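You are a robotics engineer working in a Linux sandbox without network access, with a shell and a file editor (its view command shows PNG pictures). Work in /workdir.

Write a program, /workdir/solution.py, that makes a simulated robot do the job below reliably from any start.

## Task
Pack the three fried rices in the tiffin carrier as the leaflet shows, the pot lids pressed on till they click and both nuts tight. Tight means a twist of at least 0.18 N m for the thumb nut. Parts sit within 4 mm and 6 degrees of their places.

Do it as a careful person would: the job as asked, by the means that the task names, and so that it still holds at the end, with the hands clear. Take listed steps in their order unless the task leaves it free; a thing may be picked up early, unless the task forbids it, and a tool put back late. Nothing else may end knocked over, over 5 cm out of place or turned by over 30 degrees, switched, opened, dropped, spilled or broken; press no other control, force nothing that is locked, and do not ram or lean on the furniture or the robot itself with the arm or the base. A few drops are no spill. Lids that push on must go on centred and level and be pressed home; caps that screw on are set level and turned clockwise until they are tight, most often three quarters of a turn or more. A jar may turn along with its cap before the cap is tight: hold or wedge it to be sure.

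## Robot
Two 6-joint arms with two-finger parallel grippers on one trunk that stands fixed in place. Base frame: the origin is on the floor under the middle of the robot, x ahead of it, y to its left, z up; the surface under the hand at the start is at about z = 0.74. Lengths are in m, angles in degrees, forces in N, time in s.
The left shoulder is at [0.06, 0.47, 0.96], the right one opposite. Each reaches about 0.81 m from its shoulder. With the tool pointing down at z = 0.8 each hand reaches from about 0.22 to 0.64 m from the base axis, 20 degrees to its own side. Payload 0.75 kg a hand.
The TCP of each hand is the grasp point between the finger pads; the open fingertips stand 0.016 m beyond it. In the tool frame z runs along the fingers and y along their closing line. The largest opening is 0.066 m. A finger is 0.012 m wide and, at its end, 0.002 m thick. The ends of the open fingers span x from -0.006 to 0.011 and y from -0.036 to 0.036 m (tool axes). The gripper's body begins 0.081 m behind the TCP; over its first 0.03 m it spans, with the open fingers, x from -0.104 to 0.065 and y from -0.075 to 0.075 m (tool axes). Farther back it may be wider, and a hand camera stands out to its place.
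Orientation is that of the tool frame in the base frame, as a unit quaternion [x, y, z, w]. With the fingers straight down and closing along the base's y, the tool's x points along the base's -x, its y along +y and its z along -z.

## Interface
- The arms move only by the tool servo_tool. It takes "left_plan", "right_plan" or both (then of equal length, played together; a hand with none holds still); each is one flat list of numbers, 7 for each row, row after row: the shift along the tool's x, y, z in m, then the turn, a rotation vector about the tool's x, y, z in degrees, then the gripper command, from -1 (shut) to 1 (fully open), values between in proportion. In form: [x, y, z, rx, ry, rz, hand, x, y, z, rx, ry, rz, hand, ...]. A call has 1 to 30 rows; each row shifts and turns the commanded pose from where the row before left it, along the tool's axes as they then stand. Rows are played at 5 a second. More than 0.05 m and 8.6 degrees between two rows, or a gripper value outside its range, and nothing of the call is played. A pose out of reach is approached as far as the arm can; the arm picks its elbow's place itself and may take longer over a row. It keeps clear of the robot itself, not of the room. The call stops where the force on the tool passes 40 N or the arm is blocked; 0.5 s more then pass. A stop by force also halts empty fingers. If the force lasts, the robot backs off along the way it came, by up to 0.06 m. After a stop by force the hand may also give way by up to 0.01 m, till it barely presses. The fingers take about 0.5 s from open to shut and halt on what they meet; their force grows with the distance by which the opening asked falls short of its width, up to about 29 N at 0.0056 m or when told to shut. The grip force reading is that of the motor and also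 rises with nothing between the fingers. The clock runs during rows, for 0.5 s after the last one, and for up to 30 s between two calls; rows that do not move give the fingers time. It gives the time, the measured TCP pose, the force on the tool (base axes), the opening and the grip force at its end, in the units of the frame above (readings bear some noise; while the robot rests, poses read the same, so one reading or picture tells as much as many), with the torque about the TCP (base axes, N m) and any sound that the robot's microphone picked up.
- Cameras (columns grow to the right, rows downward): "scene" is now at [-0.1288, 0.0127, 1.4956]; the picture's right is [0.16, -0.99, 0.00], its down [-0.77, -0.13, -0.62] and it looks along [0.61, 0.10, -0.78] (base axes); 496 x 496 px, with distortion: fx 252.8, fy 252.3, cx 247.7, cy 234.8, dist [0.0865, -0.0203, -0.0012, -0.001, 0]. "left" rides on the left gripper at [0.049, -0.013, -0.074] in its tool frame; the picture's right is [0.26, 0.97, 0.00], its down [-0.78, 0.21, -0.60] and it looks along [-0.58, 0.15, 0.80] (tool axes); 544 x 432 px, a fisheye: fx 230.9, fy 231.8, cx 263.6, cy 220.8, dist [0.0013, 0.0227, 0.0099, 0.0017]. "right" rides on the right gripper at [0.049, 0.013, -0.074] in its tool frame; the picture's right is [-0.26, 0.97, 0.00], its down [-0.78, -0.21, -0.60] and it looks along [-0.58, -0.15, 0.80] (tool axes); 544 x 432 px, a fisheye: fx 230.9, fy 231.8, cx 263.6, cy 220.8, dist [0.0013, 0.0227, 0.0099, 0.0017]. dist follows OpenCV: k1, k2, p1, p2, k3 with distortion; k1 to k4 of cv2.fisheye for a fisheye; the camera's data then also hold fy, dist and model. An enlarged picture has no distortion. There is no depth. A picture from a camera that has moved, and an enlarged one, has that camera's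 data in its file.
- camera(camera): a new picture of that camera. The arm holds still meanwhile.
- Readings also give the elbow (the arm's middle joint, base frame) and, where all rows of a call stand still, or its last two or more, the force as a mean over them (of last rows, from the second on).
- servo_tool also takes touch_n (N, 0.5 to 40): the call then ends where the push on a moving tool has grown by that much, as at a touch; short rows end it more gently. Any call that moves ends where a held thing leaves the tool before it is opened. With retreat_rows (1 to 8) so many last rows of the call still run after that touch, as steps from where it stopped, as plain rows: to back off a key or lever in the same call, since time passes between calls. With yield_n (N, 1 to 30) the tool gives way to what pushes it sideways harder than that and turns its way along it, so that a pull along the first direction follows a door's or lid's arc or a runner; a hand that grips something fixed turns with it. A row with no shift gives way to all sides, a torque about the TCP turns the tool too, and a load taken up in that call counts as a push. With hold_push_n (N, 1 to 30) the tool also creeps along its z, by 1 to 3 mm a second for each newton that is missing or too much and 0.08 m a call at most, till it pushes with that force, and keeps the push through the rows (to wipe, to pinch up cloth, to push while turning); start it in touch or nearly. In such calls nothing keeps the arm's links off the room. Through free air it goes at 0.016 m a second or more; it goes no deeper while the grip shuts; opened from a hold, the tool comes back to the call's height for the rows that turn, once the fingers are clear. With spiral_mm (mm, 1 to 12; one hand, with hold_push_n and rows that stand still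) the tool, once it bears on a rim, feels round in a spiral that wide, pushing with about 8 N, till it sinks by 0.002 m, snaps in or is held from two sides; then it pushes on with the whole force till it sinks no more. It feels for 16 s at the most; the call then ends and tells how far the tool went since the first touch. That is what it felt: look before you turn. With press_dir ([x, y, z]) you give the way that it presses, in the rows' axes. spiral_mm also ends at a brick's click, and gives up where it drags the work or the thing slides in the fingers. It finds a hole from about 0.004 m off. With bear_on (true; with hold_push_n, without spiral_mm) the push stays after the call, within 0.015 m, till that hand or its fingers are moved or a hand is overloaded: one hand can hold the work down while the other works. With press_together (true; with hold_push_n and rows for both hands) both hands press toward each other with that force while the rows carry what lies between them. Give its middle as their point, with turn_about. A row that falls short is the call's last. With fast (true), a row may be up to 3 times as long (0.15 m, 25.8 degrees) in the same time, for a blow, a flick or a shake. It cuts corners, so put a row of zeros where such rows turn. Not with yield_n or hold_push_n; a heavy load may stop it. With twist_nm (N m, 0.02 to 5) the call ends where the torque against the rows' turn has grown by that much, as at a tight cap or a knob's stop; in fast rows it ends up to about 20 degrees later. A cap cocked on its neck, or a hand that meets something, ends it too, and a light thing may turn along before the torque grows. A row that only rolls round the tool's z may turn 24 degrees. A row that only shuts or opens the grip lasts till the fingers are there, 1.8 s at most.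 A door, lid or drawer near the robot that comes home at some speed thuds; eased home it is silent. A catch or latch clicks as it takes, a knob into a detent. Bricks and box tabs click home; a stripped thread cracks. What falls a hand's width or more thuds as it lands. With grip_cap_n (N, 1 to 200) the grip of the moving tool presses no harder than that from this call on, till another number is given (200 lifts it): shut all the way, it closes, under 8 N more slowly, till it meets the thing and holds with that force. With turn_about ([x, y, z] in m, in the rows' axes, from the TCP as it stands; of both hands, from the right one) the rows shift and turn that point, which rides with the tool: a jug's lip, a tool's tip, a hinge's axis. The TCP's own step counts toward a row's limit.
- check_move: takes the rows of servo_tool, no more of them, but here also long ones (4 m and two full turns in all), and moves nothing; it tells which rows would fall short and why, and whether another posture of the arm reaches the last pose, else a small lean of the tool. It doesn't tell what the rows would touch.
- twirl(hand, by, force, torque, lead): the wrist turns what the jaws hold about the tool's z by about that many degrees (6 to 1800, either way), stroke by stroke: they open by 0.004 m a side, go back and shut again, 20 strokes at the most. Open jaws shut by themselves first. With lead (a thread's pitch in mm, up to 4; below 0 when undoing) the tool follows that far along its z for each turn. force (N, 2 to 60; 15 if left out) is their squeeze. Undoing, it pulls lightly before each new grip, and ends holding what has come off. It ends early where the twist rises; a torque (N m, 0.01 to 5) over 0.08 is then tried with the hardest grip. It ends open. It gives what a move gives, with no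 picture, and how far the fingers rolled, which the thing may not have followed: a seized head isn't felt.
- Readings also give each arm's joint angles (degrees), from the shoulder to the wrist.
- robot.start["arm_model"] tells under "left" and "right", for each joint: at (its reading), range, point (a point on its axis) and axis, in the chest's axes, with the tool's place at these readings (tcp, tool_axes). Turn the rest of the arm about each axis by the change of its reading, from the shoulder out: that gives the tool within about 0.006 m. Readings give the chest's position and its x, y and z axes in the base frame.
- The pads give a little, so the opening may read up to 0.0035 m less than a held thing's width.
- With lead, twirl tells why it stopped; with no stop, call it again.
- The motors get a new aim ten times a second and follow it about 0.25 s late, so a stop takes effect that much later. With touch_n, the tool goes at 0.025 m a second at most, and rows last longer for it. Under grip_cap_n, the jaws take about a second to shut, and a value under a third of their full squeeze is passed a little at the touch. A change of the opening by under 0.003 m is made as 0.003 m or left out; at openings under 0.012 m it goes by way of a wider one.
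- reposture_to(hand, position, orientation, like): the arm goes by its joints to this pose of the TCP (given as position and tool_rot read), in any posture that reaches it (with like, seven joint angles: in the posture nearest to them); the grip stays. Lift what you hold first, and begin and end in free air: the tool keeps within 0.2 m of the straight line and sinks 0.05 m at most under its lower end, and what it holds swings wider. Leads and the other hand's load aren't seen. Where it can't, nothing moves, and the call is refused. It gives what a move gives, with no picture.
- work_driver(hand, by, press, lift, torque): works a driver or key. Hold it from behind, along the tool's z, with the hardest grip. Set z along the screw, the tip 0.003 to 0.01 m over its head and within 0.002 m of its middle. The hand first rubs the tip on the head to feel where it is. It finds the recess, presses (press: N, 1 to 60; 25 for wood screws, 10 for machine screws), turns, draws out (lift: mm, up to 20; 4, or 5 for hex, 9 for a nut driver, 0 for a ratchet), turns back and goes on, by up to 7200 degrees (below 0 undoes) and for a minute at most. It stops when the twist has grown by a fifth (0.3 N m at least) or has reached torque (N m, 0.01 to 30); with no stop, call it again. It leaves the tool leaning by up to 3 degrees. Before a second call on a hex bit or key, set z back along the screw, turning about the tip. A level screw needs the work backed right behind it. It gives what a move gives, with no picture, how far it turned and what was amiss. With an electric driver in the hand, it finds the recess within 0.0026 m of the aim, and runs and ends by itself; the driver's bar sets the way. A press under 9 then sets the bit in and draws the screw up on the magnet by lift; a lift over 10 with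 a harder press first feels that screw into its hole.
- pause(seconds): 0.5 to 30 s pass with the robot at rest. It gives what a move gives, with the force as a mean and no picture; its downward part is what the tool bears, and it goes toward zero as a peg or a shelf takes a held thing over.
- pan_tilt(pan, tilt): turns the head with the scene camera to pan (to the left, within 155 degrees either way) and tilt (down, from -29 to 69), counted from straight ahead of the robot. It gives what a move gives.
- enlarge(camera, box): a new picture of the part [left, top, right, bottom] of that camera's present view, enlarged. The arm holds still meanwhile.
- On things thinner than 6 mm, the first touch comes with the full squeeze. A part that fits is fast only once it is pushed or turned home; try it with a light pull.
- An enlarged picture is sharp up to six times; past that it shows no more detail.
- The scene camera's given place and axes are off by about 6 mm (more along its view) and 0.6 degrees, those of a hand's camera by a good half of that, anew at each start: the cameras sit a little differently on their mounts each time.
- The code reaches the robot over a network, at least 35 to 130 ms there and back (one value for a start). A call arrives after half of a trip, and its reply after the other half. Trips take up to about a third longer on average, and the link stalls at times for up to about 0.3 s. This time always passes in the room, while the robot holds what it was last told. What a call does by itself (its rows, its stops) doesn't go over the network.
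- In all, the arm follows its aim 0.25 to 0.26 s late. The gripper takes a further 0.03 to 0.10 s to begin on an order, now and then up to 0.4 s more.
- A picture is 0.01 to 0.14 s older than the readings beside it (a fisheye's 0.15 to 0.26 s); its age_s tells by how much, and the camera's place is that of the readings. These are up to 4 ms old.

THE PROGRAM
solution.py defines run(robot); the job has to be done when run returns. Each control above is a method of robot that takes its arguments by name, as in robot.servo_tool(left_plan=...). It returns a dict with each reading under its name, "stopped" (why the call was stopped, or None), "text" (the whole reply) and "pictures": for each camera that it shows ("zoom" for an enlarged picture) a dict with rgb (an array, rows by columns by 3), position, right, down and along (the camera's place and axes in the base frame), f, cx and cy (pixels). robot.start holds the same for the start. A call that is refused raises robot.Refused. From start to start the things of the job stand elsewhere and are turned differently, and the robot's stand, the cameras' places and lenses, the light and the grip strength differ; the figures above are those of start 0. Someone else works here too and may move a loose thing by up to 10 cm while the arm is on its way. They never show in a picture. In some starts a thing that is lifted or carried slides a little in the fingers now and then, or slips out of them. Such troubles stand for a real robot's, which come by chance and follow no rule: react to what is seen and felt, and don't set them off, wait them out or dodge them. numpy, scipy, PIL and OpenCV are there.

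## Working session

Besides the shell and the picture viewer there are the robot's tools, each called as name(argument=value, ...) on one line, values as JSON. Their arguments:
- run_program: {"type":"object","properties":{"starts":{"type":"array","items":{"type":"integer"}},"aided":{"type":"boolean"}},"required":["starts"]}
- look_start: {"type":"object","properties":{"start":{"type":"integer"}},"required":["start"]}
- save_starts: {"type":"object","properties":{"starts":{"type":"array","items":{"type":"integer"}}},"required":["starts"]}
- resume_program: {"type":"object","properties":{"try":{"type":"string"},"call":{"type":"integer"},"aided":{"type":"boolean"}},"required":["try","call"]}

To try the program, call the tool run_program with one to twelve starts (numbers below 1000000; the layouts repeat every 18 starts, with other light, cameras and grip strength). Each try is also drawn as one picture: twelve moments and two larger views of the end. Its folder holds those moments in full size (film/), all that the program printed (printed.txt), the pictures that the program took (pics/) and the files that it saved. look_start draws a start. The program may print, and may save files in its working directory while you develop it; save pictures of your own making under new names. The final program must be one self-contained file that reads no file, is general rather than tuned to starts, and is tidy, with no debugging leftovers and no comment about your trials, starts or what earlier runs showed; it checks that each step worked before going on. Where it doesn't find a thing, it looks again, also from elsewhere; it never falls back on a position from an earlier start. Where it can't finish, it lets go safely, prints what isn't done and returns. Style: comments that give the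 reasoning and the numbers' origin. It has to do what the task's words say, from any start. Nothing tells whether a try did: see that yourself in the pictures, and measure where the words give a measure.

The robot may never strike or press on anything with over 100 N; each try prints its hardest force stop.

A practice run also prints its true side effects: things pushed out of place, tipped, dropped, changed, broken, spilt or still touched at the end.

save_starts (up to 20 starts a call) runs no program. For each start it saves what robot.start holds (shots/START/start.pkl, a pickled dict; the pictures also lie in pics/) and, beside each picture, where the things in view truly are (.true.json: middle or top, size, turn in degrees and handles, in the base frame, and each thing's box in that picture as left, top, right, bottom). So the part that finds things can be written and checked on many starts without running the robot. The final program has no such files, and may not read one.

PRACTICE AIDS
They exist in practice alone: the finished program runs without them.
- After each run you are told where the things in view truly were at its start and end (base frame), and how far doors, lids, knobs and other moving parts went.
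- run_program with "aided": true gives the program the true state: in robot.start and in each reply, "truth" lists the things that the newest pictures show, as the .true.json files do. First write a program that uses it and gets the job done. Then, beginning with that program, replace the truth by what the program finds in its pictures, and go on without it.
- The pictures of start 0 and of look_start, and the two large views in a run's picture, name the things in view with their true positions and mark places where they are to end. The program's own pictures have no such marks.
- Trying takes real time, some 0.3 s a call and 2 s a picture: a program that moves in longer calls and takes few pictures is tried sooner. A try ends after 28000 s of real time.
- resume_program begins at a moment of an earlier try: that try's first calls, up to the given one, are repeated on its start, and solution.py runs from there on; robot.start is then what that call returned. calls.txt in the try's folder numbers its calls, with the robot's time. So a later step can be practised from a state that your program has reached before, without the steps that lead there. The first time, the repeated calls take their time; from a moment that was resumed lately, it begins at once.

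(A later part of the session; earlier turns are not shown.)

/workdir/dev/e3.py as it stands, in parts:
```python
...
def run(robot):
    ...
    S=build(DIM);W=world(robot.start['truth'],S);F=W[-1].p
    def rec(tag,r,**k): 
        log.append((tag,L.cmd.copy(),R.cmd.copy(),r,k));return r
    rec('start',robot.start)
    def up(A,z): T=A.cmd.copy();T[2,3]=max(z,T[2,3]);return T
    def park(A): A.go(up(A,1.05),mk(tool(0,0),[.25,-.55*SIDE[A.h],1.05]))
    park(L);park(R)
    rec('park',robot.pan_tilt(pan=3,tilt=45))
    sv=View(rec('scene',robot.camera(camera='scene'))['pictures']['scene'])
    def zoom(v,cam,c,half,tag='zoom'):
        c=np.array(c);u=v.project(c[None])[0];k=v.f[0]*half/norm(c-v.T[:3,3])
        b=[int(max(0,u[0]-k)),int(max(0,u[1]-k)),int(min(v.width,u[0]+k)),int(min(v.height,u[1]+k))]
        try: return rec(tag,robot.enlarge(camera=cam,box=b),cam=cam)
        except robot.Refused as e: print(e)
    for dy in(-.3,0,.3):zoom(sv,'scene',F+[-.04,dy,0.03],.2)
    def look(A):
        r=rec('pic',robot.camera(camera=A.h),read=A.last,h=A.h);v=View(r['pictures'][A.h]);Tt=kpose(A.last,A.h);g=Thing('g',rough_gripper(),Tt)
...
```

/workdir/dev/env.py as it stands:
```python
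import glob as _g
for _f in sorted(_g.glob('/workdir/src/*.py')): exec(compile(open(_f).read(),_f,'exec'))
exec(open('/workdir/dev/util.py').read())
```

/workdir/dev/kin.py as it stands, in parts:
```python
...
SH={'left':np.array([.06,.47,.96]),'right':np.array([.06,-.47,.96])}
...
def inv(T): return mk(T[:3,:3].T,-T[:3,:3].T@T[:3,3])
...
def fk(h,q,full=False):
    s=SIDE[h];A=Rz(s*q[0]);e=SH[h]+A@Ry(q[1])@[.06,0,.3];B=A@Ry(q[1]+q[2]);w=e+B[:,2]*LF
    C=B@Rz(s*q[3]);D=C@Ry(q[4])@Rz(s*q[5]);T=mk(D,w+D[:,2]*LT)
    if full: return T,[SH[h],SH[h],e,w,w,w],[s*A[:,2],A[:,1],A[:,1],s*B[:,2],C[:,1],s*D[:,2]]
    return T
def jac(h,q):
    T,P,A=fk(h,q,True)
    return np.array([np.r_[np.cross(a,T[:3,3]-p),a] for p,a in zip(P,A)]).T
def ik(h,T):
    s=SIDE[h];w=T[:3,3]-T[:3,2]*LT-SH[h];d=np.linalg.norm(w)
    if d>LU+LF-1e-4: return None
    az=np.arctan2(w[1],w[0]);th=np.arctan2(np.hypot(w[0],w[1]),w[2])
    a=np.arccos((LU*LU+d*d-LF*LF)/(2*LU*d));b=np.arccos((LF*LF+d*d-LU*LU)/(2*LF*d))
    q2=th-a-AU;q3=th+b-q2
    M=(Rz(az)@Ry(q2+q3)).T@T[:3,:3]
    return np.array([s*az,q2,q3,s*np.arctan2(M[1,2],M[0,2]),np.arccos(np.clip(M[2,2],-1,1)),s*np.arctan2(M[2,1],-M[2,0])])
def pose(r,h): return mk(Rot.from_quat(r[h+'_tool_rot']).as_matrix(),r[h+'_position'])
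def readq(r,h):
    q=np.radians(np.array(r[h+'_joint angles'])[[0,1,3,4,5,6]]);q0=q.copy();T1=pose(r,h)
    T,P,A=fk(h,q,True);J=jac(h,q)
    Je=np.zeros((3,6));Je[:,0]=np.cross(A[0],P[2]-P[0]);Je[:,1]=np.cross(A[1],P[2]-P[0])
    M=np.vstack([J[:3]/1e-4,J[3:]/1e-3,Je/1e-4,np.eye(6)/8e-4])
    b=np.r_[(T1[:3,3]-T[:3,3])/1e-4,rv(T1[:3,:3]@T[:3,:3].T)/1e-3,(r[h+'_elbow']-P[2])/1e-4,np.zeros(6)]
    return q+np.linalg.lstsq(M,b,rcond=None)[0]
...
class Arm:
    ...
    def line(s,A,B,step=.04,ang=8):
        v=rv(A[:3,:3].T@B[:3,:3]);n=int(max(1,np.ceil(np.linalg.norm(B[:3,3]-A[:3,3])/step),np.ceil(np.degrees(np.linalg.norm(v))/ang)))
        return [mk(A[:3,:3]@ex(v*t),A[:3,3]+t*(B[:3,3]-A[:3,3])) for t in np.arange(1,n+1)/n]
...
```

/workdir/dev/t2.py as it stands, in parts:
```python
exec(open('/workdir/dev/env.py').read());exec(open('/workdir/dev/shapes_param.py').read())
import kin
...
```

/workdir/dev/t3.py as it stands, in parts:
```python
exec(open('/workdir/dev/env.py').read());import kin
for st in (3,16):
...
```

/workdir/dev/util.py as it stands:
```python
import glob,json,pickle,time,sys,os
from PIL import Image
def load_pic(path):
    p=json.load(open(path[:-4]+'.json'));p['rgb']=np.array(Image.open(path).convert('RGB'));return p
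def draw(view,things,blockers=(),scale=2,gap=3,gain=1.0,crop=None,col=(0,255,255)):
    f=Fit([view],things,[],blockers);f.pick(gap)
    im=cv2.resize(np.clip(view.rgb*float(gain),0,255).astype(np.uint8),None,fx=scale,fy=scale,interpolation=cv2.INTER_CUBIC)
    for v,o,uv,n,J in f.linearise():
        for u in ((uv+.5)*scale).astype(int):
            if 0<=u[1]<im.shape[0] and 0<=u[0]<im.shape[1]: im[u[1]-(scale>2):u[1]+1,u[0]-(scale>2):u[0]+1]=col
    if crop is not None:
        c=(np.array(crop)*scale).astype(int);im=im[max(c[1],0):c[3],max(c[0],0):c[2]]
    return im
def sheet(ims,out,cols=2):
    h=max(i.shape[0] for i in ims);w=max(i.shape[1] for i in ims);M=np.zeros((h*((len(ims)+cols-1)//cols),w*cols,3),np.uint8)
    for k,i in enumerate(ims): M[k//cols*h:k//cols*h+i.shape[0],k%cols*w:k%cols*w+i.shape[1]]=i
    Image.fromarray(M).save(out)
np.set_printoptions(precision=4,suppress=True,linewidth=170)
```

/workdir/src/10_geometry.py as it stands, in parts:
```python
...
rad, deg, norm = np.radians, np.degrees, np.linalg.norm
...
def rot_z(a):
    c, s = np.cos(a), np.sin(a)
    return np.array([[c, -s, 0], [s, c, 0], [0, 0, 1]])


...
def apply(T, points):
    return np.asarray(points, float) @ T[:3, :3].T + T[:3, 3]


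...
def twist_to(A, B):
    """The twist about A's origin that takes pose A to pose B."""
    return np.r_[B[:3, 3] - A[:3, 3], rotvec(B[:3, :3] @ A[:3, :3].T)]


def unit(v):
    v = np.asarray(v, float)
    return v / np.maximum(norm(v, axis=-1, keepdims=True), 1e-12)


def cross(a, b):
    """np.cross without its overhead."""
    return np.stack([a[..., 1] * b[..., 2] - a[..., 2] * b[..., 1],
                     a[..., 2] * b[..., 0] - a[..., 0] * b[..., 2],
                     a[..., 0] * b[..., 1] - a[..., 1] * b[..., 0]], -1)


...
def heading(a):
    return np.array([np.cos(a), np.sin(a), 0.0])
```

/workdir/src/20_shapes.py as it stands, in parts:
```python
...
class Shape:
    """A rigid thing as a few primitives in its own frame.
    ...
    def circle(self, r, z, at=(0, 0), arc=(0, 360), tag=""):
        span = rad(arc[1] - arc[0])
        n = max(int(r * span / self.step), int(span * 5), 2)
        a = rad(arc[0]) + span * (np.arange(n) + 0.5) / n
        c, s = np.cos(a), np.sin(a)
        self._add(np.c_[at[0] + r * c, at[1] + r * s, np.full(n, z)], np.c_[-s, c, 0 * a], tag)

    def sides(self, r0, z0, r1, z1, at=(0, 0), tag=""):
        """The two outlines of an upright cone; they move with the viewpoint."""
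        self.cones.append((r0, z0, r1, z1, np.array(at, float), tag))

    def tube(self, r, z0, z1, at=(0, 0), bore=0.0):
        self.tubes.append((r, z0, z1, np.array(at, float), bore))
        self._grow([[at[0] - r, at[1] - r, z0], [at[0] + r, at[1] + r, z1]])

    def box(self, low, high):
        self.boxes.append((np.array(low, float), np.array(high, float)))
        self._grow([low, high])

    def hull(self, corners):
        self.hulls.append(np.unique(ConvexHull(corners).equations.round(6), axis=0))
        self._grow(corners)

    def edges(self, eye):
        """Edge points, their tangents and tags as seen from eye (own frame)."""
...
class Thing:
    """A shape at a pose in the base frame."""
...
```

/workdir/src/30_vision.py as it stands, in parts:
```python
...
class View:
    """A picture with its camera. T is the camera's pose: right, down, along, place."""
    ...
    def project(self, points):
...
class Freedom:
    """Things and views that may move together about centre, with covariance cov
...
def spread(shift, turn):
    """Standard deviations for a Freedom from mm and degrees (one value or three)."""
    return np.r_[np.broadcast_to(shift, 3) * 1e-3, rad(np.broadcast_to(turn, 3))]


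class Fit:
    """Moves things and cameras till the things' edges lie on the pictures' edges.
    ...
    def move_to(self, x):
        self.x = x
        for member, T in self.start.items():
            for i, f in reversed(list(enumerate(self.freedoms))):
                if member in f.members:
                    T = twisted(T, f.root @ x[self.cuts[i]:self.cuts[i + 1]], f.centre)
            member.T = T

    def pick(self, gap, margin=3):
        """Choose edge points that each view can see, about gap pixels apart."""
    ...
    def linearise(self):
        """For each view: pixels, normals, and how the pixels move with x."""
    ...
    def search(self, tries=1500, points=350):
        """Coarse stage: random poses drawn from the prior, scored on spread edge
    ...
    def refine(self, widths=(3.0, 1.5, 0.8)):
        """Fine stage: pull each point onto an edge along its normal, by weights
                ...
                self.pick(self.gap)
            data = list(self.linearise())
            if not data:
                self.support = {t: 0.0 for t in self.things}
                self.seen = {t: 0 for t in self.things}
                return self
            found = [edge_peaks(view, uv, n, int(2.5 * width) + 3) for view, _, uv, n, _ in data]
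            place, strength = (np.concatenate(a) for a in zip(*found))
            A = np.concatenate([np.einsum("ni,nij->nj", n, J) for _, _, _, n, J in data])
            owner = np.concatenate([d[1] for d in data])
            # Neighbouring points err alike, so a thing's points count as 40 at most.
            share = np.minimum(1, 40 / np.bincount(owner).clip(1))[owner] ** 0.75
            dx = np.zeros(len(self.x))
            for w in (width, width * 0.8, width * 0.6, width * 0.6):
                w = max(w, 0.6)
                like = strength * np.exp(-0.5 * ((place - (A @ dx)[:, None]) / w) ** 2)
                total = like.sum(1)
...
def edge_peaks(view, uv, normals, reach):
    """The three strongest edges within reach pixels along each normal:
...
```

View /workdir/tmp/a.png

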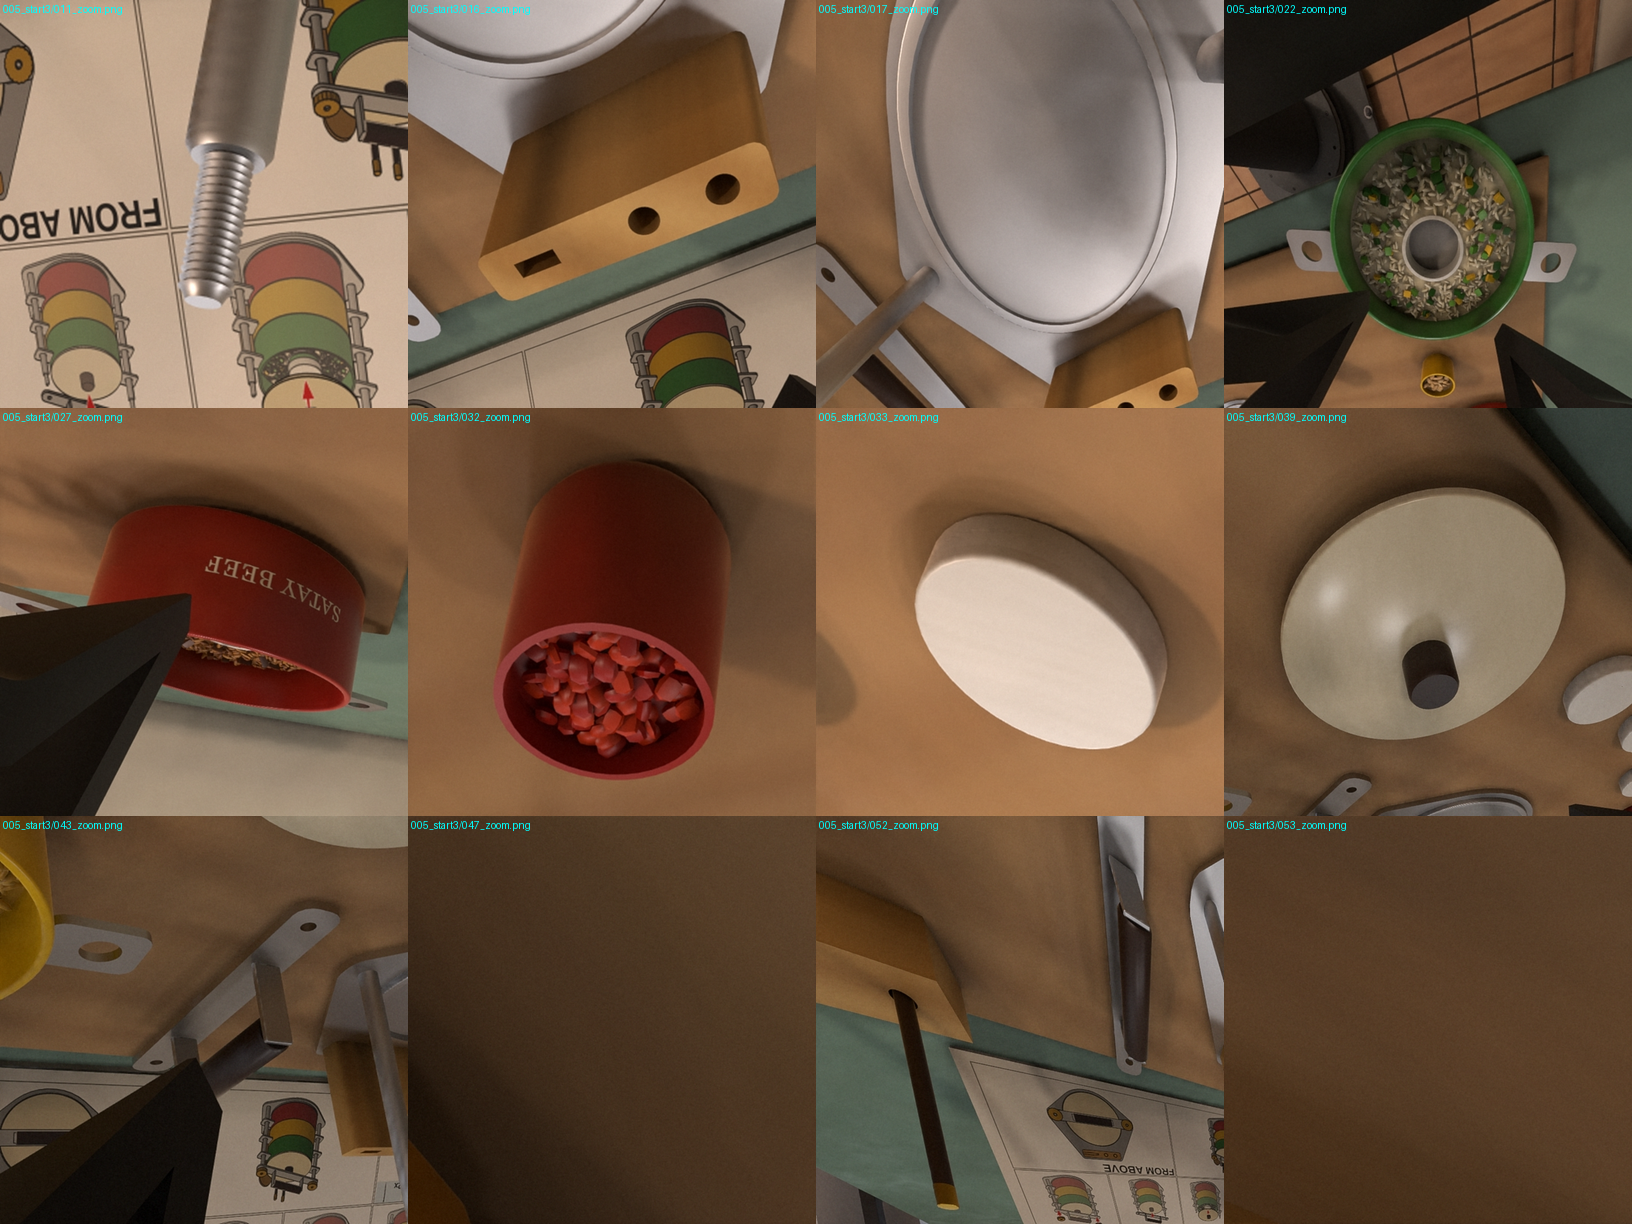

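```bash
cd /workdir/dev; cat > shapes_param.py <<'E'
DIM=dict(tR=.06,tRi=.058,tH=.05,tZ0=.004,wRo=.0215,wRi=.0195,wZ=.033,rice=.028,lugZ=.047,lugT=.003,lugW=.012,lugE=.089,lugH=.0066,rodY=.076,
 pR=.018,pRi=.0165,pH=.034,pZ0=.003,cR=.021,cH=.0095,cRt=.0205,lR=.06,lZ0=.005,lZ1=.008,lZ2=.012,kR=.01,kZ=.03,
 fX=.04,plR=.066,plZ=.004,ringR=.0595,ringRi=.057,ringZ=.007,rodR=.005,rodZ=.171,tipR=.003,tipZ=.188,tipZ0=.172,tipRt=.002,lobe=.0135,
 hX0=.073,hX1=.091,hY=.04,hZ=.07,hoX=.082,ho1=.028,ho2=.007,hoR=.0045,slY=-.026,slW=.0065,slT=.003,plX=.0905,plY=.038,
 rX0=.12,rX1=.15,rY0=-.375,rY1=-.235,rZ=.045,bX=.17,bY=.41,bT=.009,
 haW=.011,haT=.003,haE=.089,haH=.0035,grX=.045,grZ=.045,grW=.007,grZ0=.031,
 nR=.013,nZ0=.005,nZ1=.014,nC=.008,nH=.003)
def outline(s,circles,z):
    n=len(circles);an=[]
    for i in range(n):
        (x0,y0,r0),(x1,y1,r1)=circles[i],circles[(i+1)%n]
        a=np.arctan2(y1-y0,x1-x0)-np.arccos((r0-r1)/np.hypot(x1-x0,y1-y0));an.append(a);u=heading(a)
        s.line(np.array([x0,y0,z])+r0*u,np.array([x1,y1,z])+r1*u)
    for i,(x,y,r) in enumerate(circles):
        s.circle(r,z,(x,y),(deg(an[i-1]),deg(an[i-1]+(an[i]-an[i-1])%(2*np.pi))))
def build(d,step=.00097):
    d=type('D',(),d);S={}
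    s=S['tier']=Shape(step)
    s.circle(d.tR,d.tH-.0005,tag='rim');s.circle(d.tRi,d.tH-.0005,tag='rim');s.circle(d.tR,d.tZ0);s.sides(d.tR,d.tZ0,d.tR,d.tH-.004)
    s.circle(d.wRo,d.wZ);s.circle(d.wRi,d.wZ)
    s.tube(d.tR,d.tZ0,d.tH-.0005,bore=d.tRi);s.tube(d.tR,d.tZ0,d.rice)
    for k in(-1,1):
        for y in(-d.lugW,d.lugW): s.line([k*.062,y,d.lugZ],[k*(d.lugE-.004),y,d.lugZ],'lug')
        s.line([k*d.lugE,-d.lugW+.004,d.lugZ],[k*d.lugE,d.lugW-.004,d.lugZ],'lug')
        for y in(-d.lugW,d.lugW): s.line([k*.062,y,d.lugZ-d.lugT],[k*(d.lugE-.004),y,d.lugZ-d.lugT],'lug')
        s.circle(d.lugH,d.lugZ,(k*d.rodY,0),tag='lug')
        s.box([min(k*.059,k*d.lugE),-d.lugW,d.lugZ-d.lugT],[max(k*.059,k*d.lugE),d.lugW,d.lugZ])
    s=S['pot']=Shape(step)
    s.circle(d.pR,d.pH);s.circle(d.pRi,d.pH);s.circle(d.pR,d.pZ0);s.sides(d.pR,d.pZ0,d.pR,d.pH);s.tube(d.pR,0,d.pH)
    s=S['cap']=Shape(step)
    s.circle(d.cRt,d.cH);s.circle(d.cR,0);s.sides(d.cR,0,d.cR,d.cH);s.tube(d.cR,0,d.cH)
    s=S['lid']=Shape(step)
    s.circle(d.lR,d.lZ0);s.circle(d.lR-.0005,d.lZ1);s.tube(d.lR,d.lZ0,d.lZ1);s.circle(d.kR,d.kZ);s.circle(d.kR,d.lZ2);s.sides(d.kR,d.lZ2,d.kR,d.kZ);s.tube(d.kR,d.lZ0,d.kZ)
    s=S['frame']=Shape(step)
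    s.circle(d.ringR,d.ringZ);s.circle(d.ringRi,d.ringZ)
    outline(s,[(0,0,d.plR),(0,-d.rodY,d.lobe),(d.plX,-d.plY,.004),(d.plX,d.plY,.004),(0,d.rodY,d.lobe)],d.plZ)
    for k in(-1,1):
        at=(0,k*d.rodY)
        s.sides(d.rodR,d.plZ,d.rodR,d.rodZ,at);s.sides(d.tipR,d.tipZ0,d.tipR,d.tipZ-.002,at);s.circle(d.tipRt,d.tipZ,at);s.circle(d.rodR,d.plZ,at);s.circle(d.rodR,d.rodZ,at)
        s.tube(d.rodR,0,d.rodZ,at);s.tube(d.tipR,0,d.tipZ-.002,at)
    for x in(d.hX0,d.hX1): s.line([x,-d.hY+.004,d.hZ],[x,d.hY-.004,d.hZ])
    for y in(-d.hY,d.hY): s.line([d.hX0+.004,y,d.hZ],[d.hX1-.004,y,d.hZ])
    s.line([d.hX0,-d.hY+.004,d.plZ],[d.hX0,d.hY-.004,d.plZ])
    s.circle(d.hoR,d.hZ,(d.hoX,d.ho1));s.circle(d.hoR,d.hZ,(d.hoX,d.ho2))
    for k in(-1,1):
        s.line([d.hoX+k*d.slT,d.slY-d.slW,d.hZ],[d.hoX+k*d.slT,d.slY+d.slW,d.hZ]);s.line([d.hoX-d.slT,d.slY+k*d.slW,d.hZ],[d.hoX+d.slT,d.slY+k*d.slW,d.hZ])
    s.box([d.hX0,-d.hY,0],[d.hX1,d.hY,d.hZ])
    s=S['board']=Shape(.0029)
    for k in(-1,1):
        s.line([k*d.bX,-d.bY,0],[k*d.bX,d.bY,0]);s.line([-d.bX,k*d.bY,0],[d.bX,k*d.bY,0])
    s.line([-d.bX,-d.bY,-d.bT],[-d.bX,d.bY,-d.bT]);s.box([-d.bX,-d.bY,-d.bT],[d.bX,d.bY,0])
    for z in(0,d.rZ):
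        for x in(d.rX0,d.rX1): s.line([x,d.rY0,z],[x,d.rY1,z])
        for y in(d.rY0,d.rY1): s.line([d.rX0,y,z],[d.rX1,y,z])
    for x in(d.rX0,d.rX1):
        for y in(d.rY0,d.rY1): s.line([x,y,0],[x,y,d.rZ])
    s.box([d.rX0,d.rY0,0],[d.rX1,d.rY1,d.rZ])
    s=S['handle']=Shape(step)
    for k in(-1,1):
        s.line([-d.haE+.006,k*d.haW,d.haT],[d.haE-.006,k*d.haW,d.haT]);s.line([k*d.haE,-.005,d.haT],[k*d.haE,.005,d.haT]);s.circle(d.haH,d.haT,(k*d.rodY,0))
        for j in(-1,1): s.line([k*d.grX,j*d.grW,d.haT],[k*d.grX,j*d.grW,d.grZ])
        s.line([k*d.grX,-d.grW,d.grZ],[k*d.grX,d.grW,d.grZ])
    s.box([-d.haE,-d.haW,0],[d.haE,d.haW,d.haT]);s.box([-d.grX,-d.grW,d.grZ0],[d.grX,d.grW,d.grZ])
    s=S['nut']=Shape(step)
    s.circle(d.nR,d.nZ1);s.circle(d.nR,d.nZ0);s.sides(d.nR,d.nZ0,d.nR,d.nZ1);s.circle(d.nH,d.nZ1);s.circle(d.nC,0);s.sides(d.nC,0,d.nC,d.nZ0);s.tube(d.nR,d.nZ0,d.nZ1);s.tube(d.nC,0,d.nZ1)
    return S
KIND={'tier':'tier','pot':'pot','pot lid':'cap','carrier lid':'lid','carrier handle':'handle','thumb nut':'nut'}
def world(truth,S):
    th=[]
    for t in truth:
        k=KIND.get(t['name']) or KIND.get(t['name'].split()[-1])
        if k and not t['tilt']:
            th.append(Thing(t['name'],S[k],pose([*t['centre'][:2],.749],rot_z(rad(t['yaw'])))));th[-1].kind=k
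    lid=[t for t in th if t.kind=='lid'][0].p
    B=np.array([lid[0]+.1,lid[1]+.165,.749])
    for k,p in(('board',B),('frame',B+[DIM['fX'],0,0])):
        th.append(Thing(k,S[k],pose(p)));th[-1].kind=k
    return th
def rough_gripper(w=.066):
    s=Shape()
    for k in(-1,1):
        s.hull([[x,k*(w/2+y),z] for x,y,z in [(-.008,-.004,.02),(.013,-.004,.02),(-.008,.006,.02),(.013,.006,.02),(-.025,-.004,-.08),(.025,-.004,-.08),(-.025,.04,-.08),(.025,.04,-.08),(-.02,.035,-.04),(.02,.035,-.04)]])
    s.box([-.03,-.08,-.11],[.03,.08,-.075])
    return s
E
cat > dims.py <<'E'
exec(open('/workdir/dev/env.py').read());exec(open('/workdir/dev/shapes_param.py').read())
import kin
from scipy.spatial import cKDTree
PIXEL_ORIGIN=float(sys.argv[1])
S=build(DIM);groups=[]
for run,st in [(5,3),(5,8),(5,11),(5,16),(4,3)]:
    log=pickle.load(open(f'/workdir/runs/00{run}_start{st}/log.pkl','rb'))
    W=world(log[0][3]['truth'],S);cur=None;gs=[];sc=[]
    for i,e in enumerate(log):
        tag,r=e[0],e[3];k=e[4] if run==5 else {}
        if (run,st)==(5,3) and tag=='pic' and k['h']=='right' and k['read']['time']>47: break
        if tag=='pic':
            h=list(r['pictures'])[0];rd=k.get('read') or log[i-1][3];Tt=kin.pose(rd,h)
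            gs.append(dict(views=[View(r['pictures'][h])],g=[Thing('g',rough_gripper(),Tt)],h=h,rd=rd,k=k,cmd=e[1] if h=='left' else e[2]))
        elif tag=='zoom' and k.get('cam') in('left','right'): gs[-1].setdefault('more',[]).append(View(r['pictures']['zoom']))
        elif tag=='zoom' and not gs: sc.append(View(r['pictures']['zoom']))
    for G in gs:
        v=G['views'][0];g=G['g'][0];f=Fit([v],W,[Freedom([v,g],g.p,spread(8,3.5))],[g]).search().refine();G['score']=f.score;v._maps={}
        for z in G.get('more',[]): z.T=v.T.copy();G['views'].append(z)
    Fit(sc,W,[Freedom(sc,sc[0].T[:3,3],spread(6,.6))]).search().refine()
    for v in sc:v._maps={}
    gs.append(dict(views=sc,g=[],score=1));groups.append((run,st,W,[g for g in gs if g['score']>.5]))
    print(st,np.round([g['score'] for g in gs],2).min(),len(gs))
names=[k for k in DIM if k not in('fX','rice','grZ0','bY','tH','pH','kZ','lugE','haE','nZ1')]
for it in range(5):
    S=build(DIM);SP={n:build({**DIM,n:DIM[n]+1e-7}) for n in names}
    H=np.eye(len(names))*1.0;b=np.zeros(len(names));tot=[]
    for run,st,W,gs in groups:
        for t in W:t.shape=S[t.kind]
        fr=[Freedom([t],t.p,spread((1,1,0),(0,0,1))) for t in W if t.kind!='board']
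        fr+=[Freedom(G['views']+G['g'],G['views'][0].T[:3,3],spread(3,1)) for G in gs]
        nx=sum(f.root.shape[1] for f in fr);nb=sum(f.root.shape[1] for f in fr[:len(W)-1]);AA=np.eye(nx+len(names));AA[nx:,nx:]=0;bb=np.zeros(nx+len(names))
        for gi,G in enumerate(gs):
            f=Fit(G['views'],W,fr[:len(W)-1]+[fr[len(W)-1+gi]],G['g'],gap=3);f.pick(3)
            idx=np.r_[np.arange(nb),nb+6*gi+np.arange(6),nx+np.arange(len(names))]
            for (view,owner,uv,n,J),(_,_,P,D,_) in zip(f.linearise(),f.picked):
                JD=np.zeros((len(uv),len(names)));pxmm=np.zeros(len(uv))
                for k,t in enumerate(W):
                    m=owner==k
                    if not m.any():continue
                    eye=apply(inv(t.T),view.T[:3,3]);P0=t.shape.edges(eye)[0];ii=cKDTree(P0).query(P[m])[1]
                    pxmm[m]=view.f[0]*1e-3/norm(apply(t.T,P[m])-view.T[:3,3],axis=1)
                    for j,nm in enumerate(names):
                        s2=SP[nm][t.kind]
                        if len(s2.points)==len(t.shape.points) and np.array_equal(s2.points,t.shape.points) and str(s2.cones)==str(t.shape.cones):continue
                        P1=s2.edges(eye)[0]
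                        if len(P1)==len(P0): JD[m,j]=((view.project(apply(t.T,P1[ii]))-uv[m])*n[m]).sum(1)*1e4
                w=np.maximum(.7,pxmm*(.7,.5,.4,.3,.3)[it]);place,stn=edge_peaks(view,uv,n,12)
                like=stn*np.exp(-.5*(place/w[:,None])**2);T=like.sum(1);wt=T/(T+.15)/w**2*np.minimum(1,pxmm)**2;tg=(like*place).sum(1)/(T+1e-9);tot.append(T.clip(0,1))
                A=np.c_[np.einsum('ni,nij->nj',n,J),JD];AA[np.ix_(idx,idx)]+=A.T@(A*wt[:,None]);bb[idx]+=A.T@(wt*tg)
        K=np.linalg.solve(AA[:nx,:nx],np.c_[AA[:nx,nx:],bb[:nx]]);H+=AA[nx:,nx:]-AA[nx:,:nx]@K[:,:-1];b+=bb[nx:]-AA[nx:,:nx]@K[:,-1]
        gs[0]['upd']=(Fit([],W,fr),K)
    dd=np.linalg.solve(H,b)*1.3
    for run,st,W,gs in groups:
        f,K=gs[0]['upd'];f.move_to(K[:,-1]-K[:,:-1]@dd)
    for n,d in zip(names,dd):DIM[n]+=d*1e-3
    print(it,np.concatenate(tot).mean())
print(' '.join(f'{n}={DIM[n]*1e3:.2f}' for n in names))
print([(W[-1].p-W[-2].p) for _,_,W,_ in groups])
pickle.dump([(run,st,[dict(h=G['h'],rd=G['rd'],d=G['k'].get('d'),cmd=G['cmd'],true=G['g'][0].T,cam=G['views'][0].T) for G in gs if G['g']]) for run,st,W,gs in groups],open('/workdir/tmp/poses.pkl','wb'))
pickle.dump(DIM,open('/workdir/tmp/dim.pkl','wb'))
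S=build(DIM);W=groups[0][2]
for t in W:t.shape=S[t.kind]
sheet([draw(v,W,G['g'],scale=1) for G in groups[0][3] if G['g'] for v in G['views'][1:]][:9],'/workdir/tmp/a.png',3)
E
time python3 dims.py 0.5; time python3 dims.py 0.0
```

```text
3 0.57 9
8 0.51 45
11 0.56 45
16 0.57 45
3 0.57 11
0 0.5312146246150382
1 0.6067722531443731
2 0.6434230796712178
3 0.6564661460862561
4 0.6618176469660154
tR=59.93 tRi=56.89 tZ0=4.75 wRo=20.84 wRi=20.01 wZ=29.55 lugZ=43.00 lugT=-0.01 lugW=12.47 lugH=5.51 rodY=76.06 pR=16.81 pRi=16.95 pZ0=2.78 cR=20.45 cH=9.91 cRt=21.06 lR=60.67 lZ0=7.68 lZ1=8.77 lZ2=13.90 kR=10.30 plR=66.51 plZ=4.33 ringR=60.05 ringRi=56.51 ringZ=7.57 rodR=4.95 rodZ=171.36 tipR=3.03 tipZ=188.60 tipZ0=172.00 tipRt=1.83 lobe=15.49 hX0=73.20 hX1=91.65 hY=43.39 hZ=70.07 hoX=82.55 ho1=30.00 ho2=7.92 hoR=3.99 slY=-26.18 slW=6.46 slT=2.48 plX=90.47 plY=41.90 rX0=118.27 rX1=152.86 rY0=-375.10 rY1=-235.22 rZ=45.04 bX=169.66 bT=7.20 haW=11.31 haT=4.36 haH=2.81 grX=42.19 grZ=41.77 grW=6.77 nR=13.20 nZ0=6.24 nC=4.79 nH=2.51
[array([ 0.04  , -0.0001,  0.    ]), array([ 0.0402, -0.0001,  0.    ]), array([ 0.0404, -0.0001,  0.    ]), array([ 0.0403, -0.0002,  0.    ]), array([0.04  , 0.0001, 0.    ])]
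3 0.57 9
8 0.51 45
11 0.56 45
16 0.57 45
3 0.57 11
0 0.5298390324354659
1 0.6038509980076878
2 0.6410562785014196
3 0.6543818195949875
4 0.6589808255404915
tR=59.93 tRi=56.89 tZ0=4.72 wRo=20.85 wRi=20.00 wZ=29.55 lugZ=43.02 lugT=-0.02 lugW=12.47 lugH=5.50 rodY=76.06 pR=16.82 pRi=16.97 pZ0=2.81 cR=20.45 cH=9.92 cRt=21.07 lR=60.68 lZ0=7.67 lZ1=8.81 lZ2=13.95 kR=10.31 plR=66.51 plZ=4.36 ringR=59.91 ringRi=56.60 ringZ=7.43 rodR=4.94 rodZ=171.39 tipR=3.06 tipZ=188.70 tipZ0=172.00 tipRt=1.89 lobe=15.49 hX0=73.28 hX1=91.77 hY=42.71 hZ=70.10 hoX=82.56 ho1=29.86 ho2=7.95 hoR=3.86 slY=-26.24 slW=6.46 slT=2.50 plX=90.21 plY=42.10 rX0=118.29 rX1=152.91 rY0=-375.10 rY1=-235.21 rZ=44.99 bX=169.67 bT=7.20 haW=11.31 haT=4.43 haH=2.81 grX=42.21 grZ=41.70 grW=6.76 nR=13.20 nZ0=6.22 nC=5.18 nH=2.51
[array([ 0.04  , -0.0001,  0.    ]), array([ 0.0402, -0.0001,  0.    ]), array([ 0.0404, -0.0001,  0.    ]), array([ 0.0402, -0.0001,  0.    ]), array([0.0399, 0.0001, 0.    ])]
real	2m20.381s
user	3m58.965s
sys	0m6.742s

real	2m22.618s
user	4m2.957s
sys	0m5.939s
```

```bash
cd /workdir/dev; cat > err.py <<'E'
exec(open('/workdir/dev/env.py').read());import kin
D=pickle.load(open('/workdir/tmp/poses.pkl','rb'))
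MASS=[(1,.8,.5),(2,.5,.4),(2,.3,.85),(5,.9,.45)]
def grav(h,q):
    T,P,A=kin.fk(h,q,True);c=[(P[1]+.6*(P[2]-P[1]),.8,1),(P[2]+.45*(P[3]-P[2]),.75,2),(P[3]+.4*(T[:3,3]-P[3]),.9,5)]
    return np.array([sum(np.cross(p-P[j],[0,0,-9.8*m])@A[j] for p,m,k in c if k>=j) for j in range(6)])
def feats(h,q,kinds,d=None):
    J=kin.jac(h,q);T=kin.fk(h,q);C=[];sd=[]
    def add(c,s):C.append(c);sd.append(s)
    for j in range(6):add(J[:,j],rad(3))
    R=T[:3,:3]
    for k in range(3):add(np.r_[R[:,k],0,0,0],.003);add(np.r_[0,0,0,R[:,k]],rad(.5))
    if 'g' in kinds:
        g=grav(h,q)
        for j in (1,2,3,4):add(J[:,j]*g[j],rad(1) if j<3 else rad(3))
    if 'b' in kinds:
        for k in np.eye(3):add(np.r_[k,0,0,0],.005);add(np.r_[np.cross(k,T[:3,3]-kin.SH[h]),k],rad(1))
    if 's' in kinds:
        for j in range(6):add(J[:,j]*np.sin(q[j]),rad(2));add(J[:,j]*np.cos(q[j]),rad(2))
    if '2' in kinds:
        for j in range(6):add(J[:,j]*np.sin(2*q[j]),rad(2));add(J[:,j]*np.cos(2*q[j]),rad(2))
    if 'l' in kinds:
        _,P,A=kin.fk(h,q,True);add(np.r_[unit(P[2]-P[1]),0,0,0],.002);add(np.r_[unit(P[3]-P[2]),0,0,0],.002)
    if 'k' in kinds:
        for j in range(6):add(J[:,j]*d[j],rad(.5))
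    return np.array(C).T*sd,np.array(sd)
if __name__=='__main__':
 for run,st,L in D:
  if st==3:continue
  for h in('left','right'):
    X=[x for x in L if x['h']==h];Q=[kin.readq(x['rd'],h) for x in X];E=np.array([twist_to(kin.fk(h,q),x['true']) for q,x in zip(Q,X)])
    print(st,h)
    for x,q,e in zip(X,Q,E):
        if x['d'] and st==11:print('   ',x['d'],(e[:3]*1e3).round(1),deg(np.linalg.solve(kin.jac(h,q),e)).round(2))
    dd=[np.sign(kin.ik(h,x['cmd'])-q) for x,q in zip(X,Q)]
    w=np.r_[[1e3/.7]*3,[1/rad(.15)]*3]
    for kinds in('','g','b','gb','s','k','gk','gsk'):
        F=[feats(h,q,kinds,d) for q,d in zip(Q,dd)];A=np.vstack([f[0]*w[:,None] for f in F]);b=(E*w).ravel()
        th=np.linalg.solve(A.T@A+np.eye(A.shape[1]),A.T@b);r=(b-A@th).reshape(-1,6)/w
        print('  %-4s'%kinds,(r[:,:3].std(0)*1e3).round(2),deg(r[:,3:].std(0)).round(2),deg(th*F[0][1])[np.r_[0:6,12:len(th)]].round(2) if kinds in('gk',) else '')
E
python3 err.py
```

```text
8 left
       [2.41 4.3  2.19] [0.42 0.68 0.93] 
  g    [2.43 4.32 2.21] [0.38 0.64 0.92] 
  b    [2.42 3.91 2.31] [0.4  0.67 0.94] 
  gb   [2.48 3.95 2.18] [0.35 0.63 0.91] 
  s    [2.46 3.7  2.19] [0.36 0.64 0.73] 
  k    [1.95 3.73 1.86] [0.45 0.53 0.67] 
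  gk   [1.89 3.75 1.79] [0.42 0.52 0.68] [-0.32 -0.83 -1.32  0.52  0.41  3.33  0.07  0.39  1.15  0.41 -0.29 -0.35 -0.27 -0.38 -0.32 -0.81]
  gsk  [2.1  3.11 1.82] [0.36 0.49 0.62] 
8 right
       [1.76 3.44 1.93] [0.43 0.43 0.47] 
  g    [1.98 3.01 1.91] [0.37 0.39 0.48] 
  b    [1.93 3.11 1.77] [0.45 0.44 0.48] 
  gb   [2.   2.95 1.75] [0.38 0.39 0.47] 
  s    [1.64 2.15 1.73] [0.35 0.37 0.4 ] 
  k    [1.4  2.71 1.96] [0.4  0.39 0.43] 
  gk   [1.41 2.15 1.93] [0.34 0.33 0.44] [ 0.06  1.81 -2.81 -0.15  0.04  0.62 -0.21  0.62  0.41  1.   -0.2  -0.16 -0.28 -0.   -0.22 -0.04]
  gsk  [1.08 1.59 1.72] [0.31 0.3  0.37] 
11 left
    [1, 1, 1, 1, 1, 1] [-2.9 -3.3 -3.5] [-1.    0.49 -0.03  4.62  0.26 -0.93]
    [-1, -1, -1, -1, -1, -1] [ 5.2 -0.8  4.6] [-1.52  0.04 -0.66  3.87 -0.37 -1.19]
    [1, -1, 1, -1, 1, -1] [-3.  -2.1  2.2] [-0.71 -0.26 -0.06  3.42  0.58 -1.19]
    [-1, 1, -1, 1, -1, 1] [ 6.7 -1.9  2.6] [-1.66  0.51 -0.95  4.37 -0.43 -0.75]
    [1, 1, -1, -1, -1, 1] [ 4.4 -4.7  1.6] [-1.04  0.66 -1.05  3.79 -0.24 -0.83]
    [-1, -1, 1, 1, 1, -1] [ 2.2 -1.7  2.6] [-1.3   0.03 -0.36  4.01 -0.17 -0.87]
       [3.28 4.47 2.22] [0.68 0.53 0.81] 
  g    [3.09 4.46 2.1 ] [0.69 0.53 0.79] 
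  b    [2.99 3.59 2.66] [0.59 0.54 0.77] 
  gb   [2.89 3.39 2.42] [0.59 0.53 0.77] 
  s    [3.04 3.59 1.96] [0.65 0.49 0.67] 
  k    [2.84 4.29 1.65] [0.57 0.39 0.81] 
  gk   [2.7  4.28 1.6 ] [0.58 0.42 0.78] [-1.74 -0.48 -1.87  4.17 -0.74 -1.55 -0.01  0.89 -0.8  -1.01 -0.1  -0.24 -0.33 -0.41 -0.31 -0.18]
  gsk  [2.53 3.56 1.44] [0.55 0.37 0.64] 
11 right
    [1, 1, 1, 1, 1, 1] [ -3.3   8.4 -10. ] [ 2.91  1.65 -0.78 -6.84 -0.32  2.65]
    [-1, -1, -1, -1, -1, -1] [9.3 6.1 4.2] [ 1.99  1.1  -1.99 -7.54 -0.72  2.04]
    [1, -1, 1, -1, 1, -1] [-2.9  7.8 -4.1] [ 3.04  1.14 -0.92 -7.5   0.11  2.1 ]
    [-1, 1, -1, 1, -1, 1] [ 6.8  8.6 -1.6] [ 2.08  1.58 -1.94 -6.69 -0.93  3.16]
    [1, 1, -1, -1, -1, 1] [ 1.4 13.5 -5.2] [ 3.05  1.88 -1.75 -7.57 -1.16  3.14]
    [-1, -1, 1, 1, 1, -1] [ 2.7  2.5 -3.9] [ 1.97  0.92 -0.6  -6.52 -0.25  1.96]
       [3.64 5.3  3.48] [0.76 0.71 1.22] 
  g    [3.79 5.27 3.41] [0.74 0.69 1.22] 
  b    [3.06 5.06 3.34] [0.75 0.6  1.23] 
  gb   [3.06 4.98 3.28] [0.76 0.6  1.22] 
  s    [3.   4.44 3.59] [0.67 0.59 0.99] 
  k    [3.49 3.81 2.14] [0.61 0.57 1.06] 
  gk   [3.42 3.74 2.16] [0.58 0.58 1.07] [ 2.37  1.6   2.55 -6.17 -2.44  1.95 -0.03 -0.67  0.5  -0.06 -0.42 -0.3  -0.5  -0.55 -0.36 -0.65]
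  gsk  [2.33 3.2  2.  ] [0.53 0.51 0.88] 
16 left
       [3.42 4.12 2.12] [0.46 0.73 0.95] 
  g    [3.43 3.99 2.09] [0.38 0.62 0.94] 
  b    [3.32 4.02 2.23] [0.45 0.73 0.95] 
  gb   [3.22 3.88 2.17] [0.37 0.57 0.95] 
  s    [2.94 4.04 2.13] [0.31 0.56 0.58] 
  k    [2.79 2.92 1.94] [0.45 0.56 0.75] 
  gk   [2.75 2.88 1.81] [0.39 0.47 0.74] [ 0.49  0.03 -2.47 -2.25  1.55  0.3   0.03  0.49  3.76  1.1  -0.27 -0.52 -0.53 -0.4  -0.2  -0.73]
  gsk  [2.44 2.81 1.93] [0.27 0.4  0.58] 
16 right
       [3.11 4.4  3.63] [0.76 0.51 1.13] 
  g    [3.23 4.27 3.28] [0.73 0.52 1.11] 
  b    [3.13 4.25 3.73] [0.75 0.5  1.12] 
  gb   [3.22 3.98 3.27] [0.72 0.51 1.11] 
  s    [2.92 3.78 3.41] [0.71 0.44 0.92] 
  k    [2.84 3.42 3.48] [0.72 0.5  0.97] 
  gk   [2.97 3.12 3.01] [0.69 0.52 0.94] [-0.44  2.81 -1.85 -0.37  1.16  0.38 -0.18  0.19 -1.17  1.87 -0.22 -0.36 -0.52 -0.36 -0.19 -0.79]
  gsk  [2.4  2.53 2.89] [0.56 0.42 0.76] 
```

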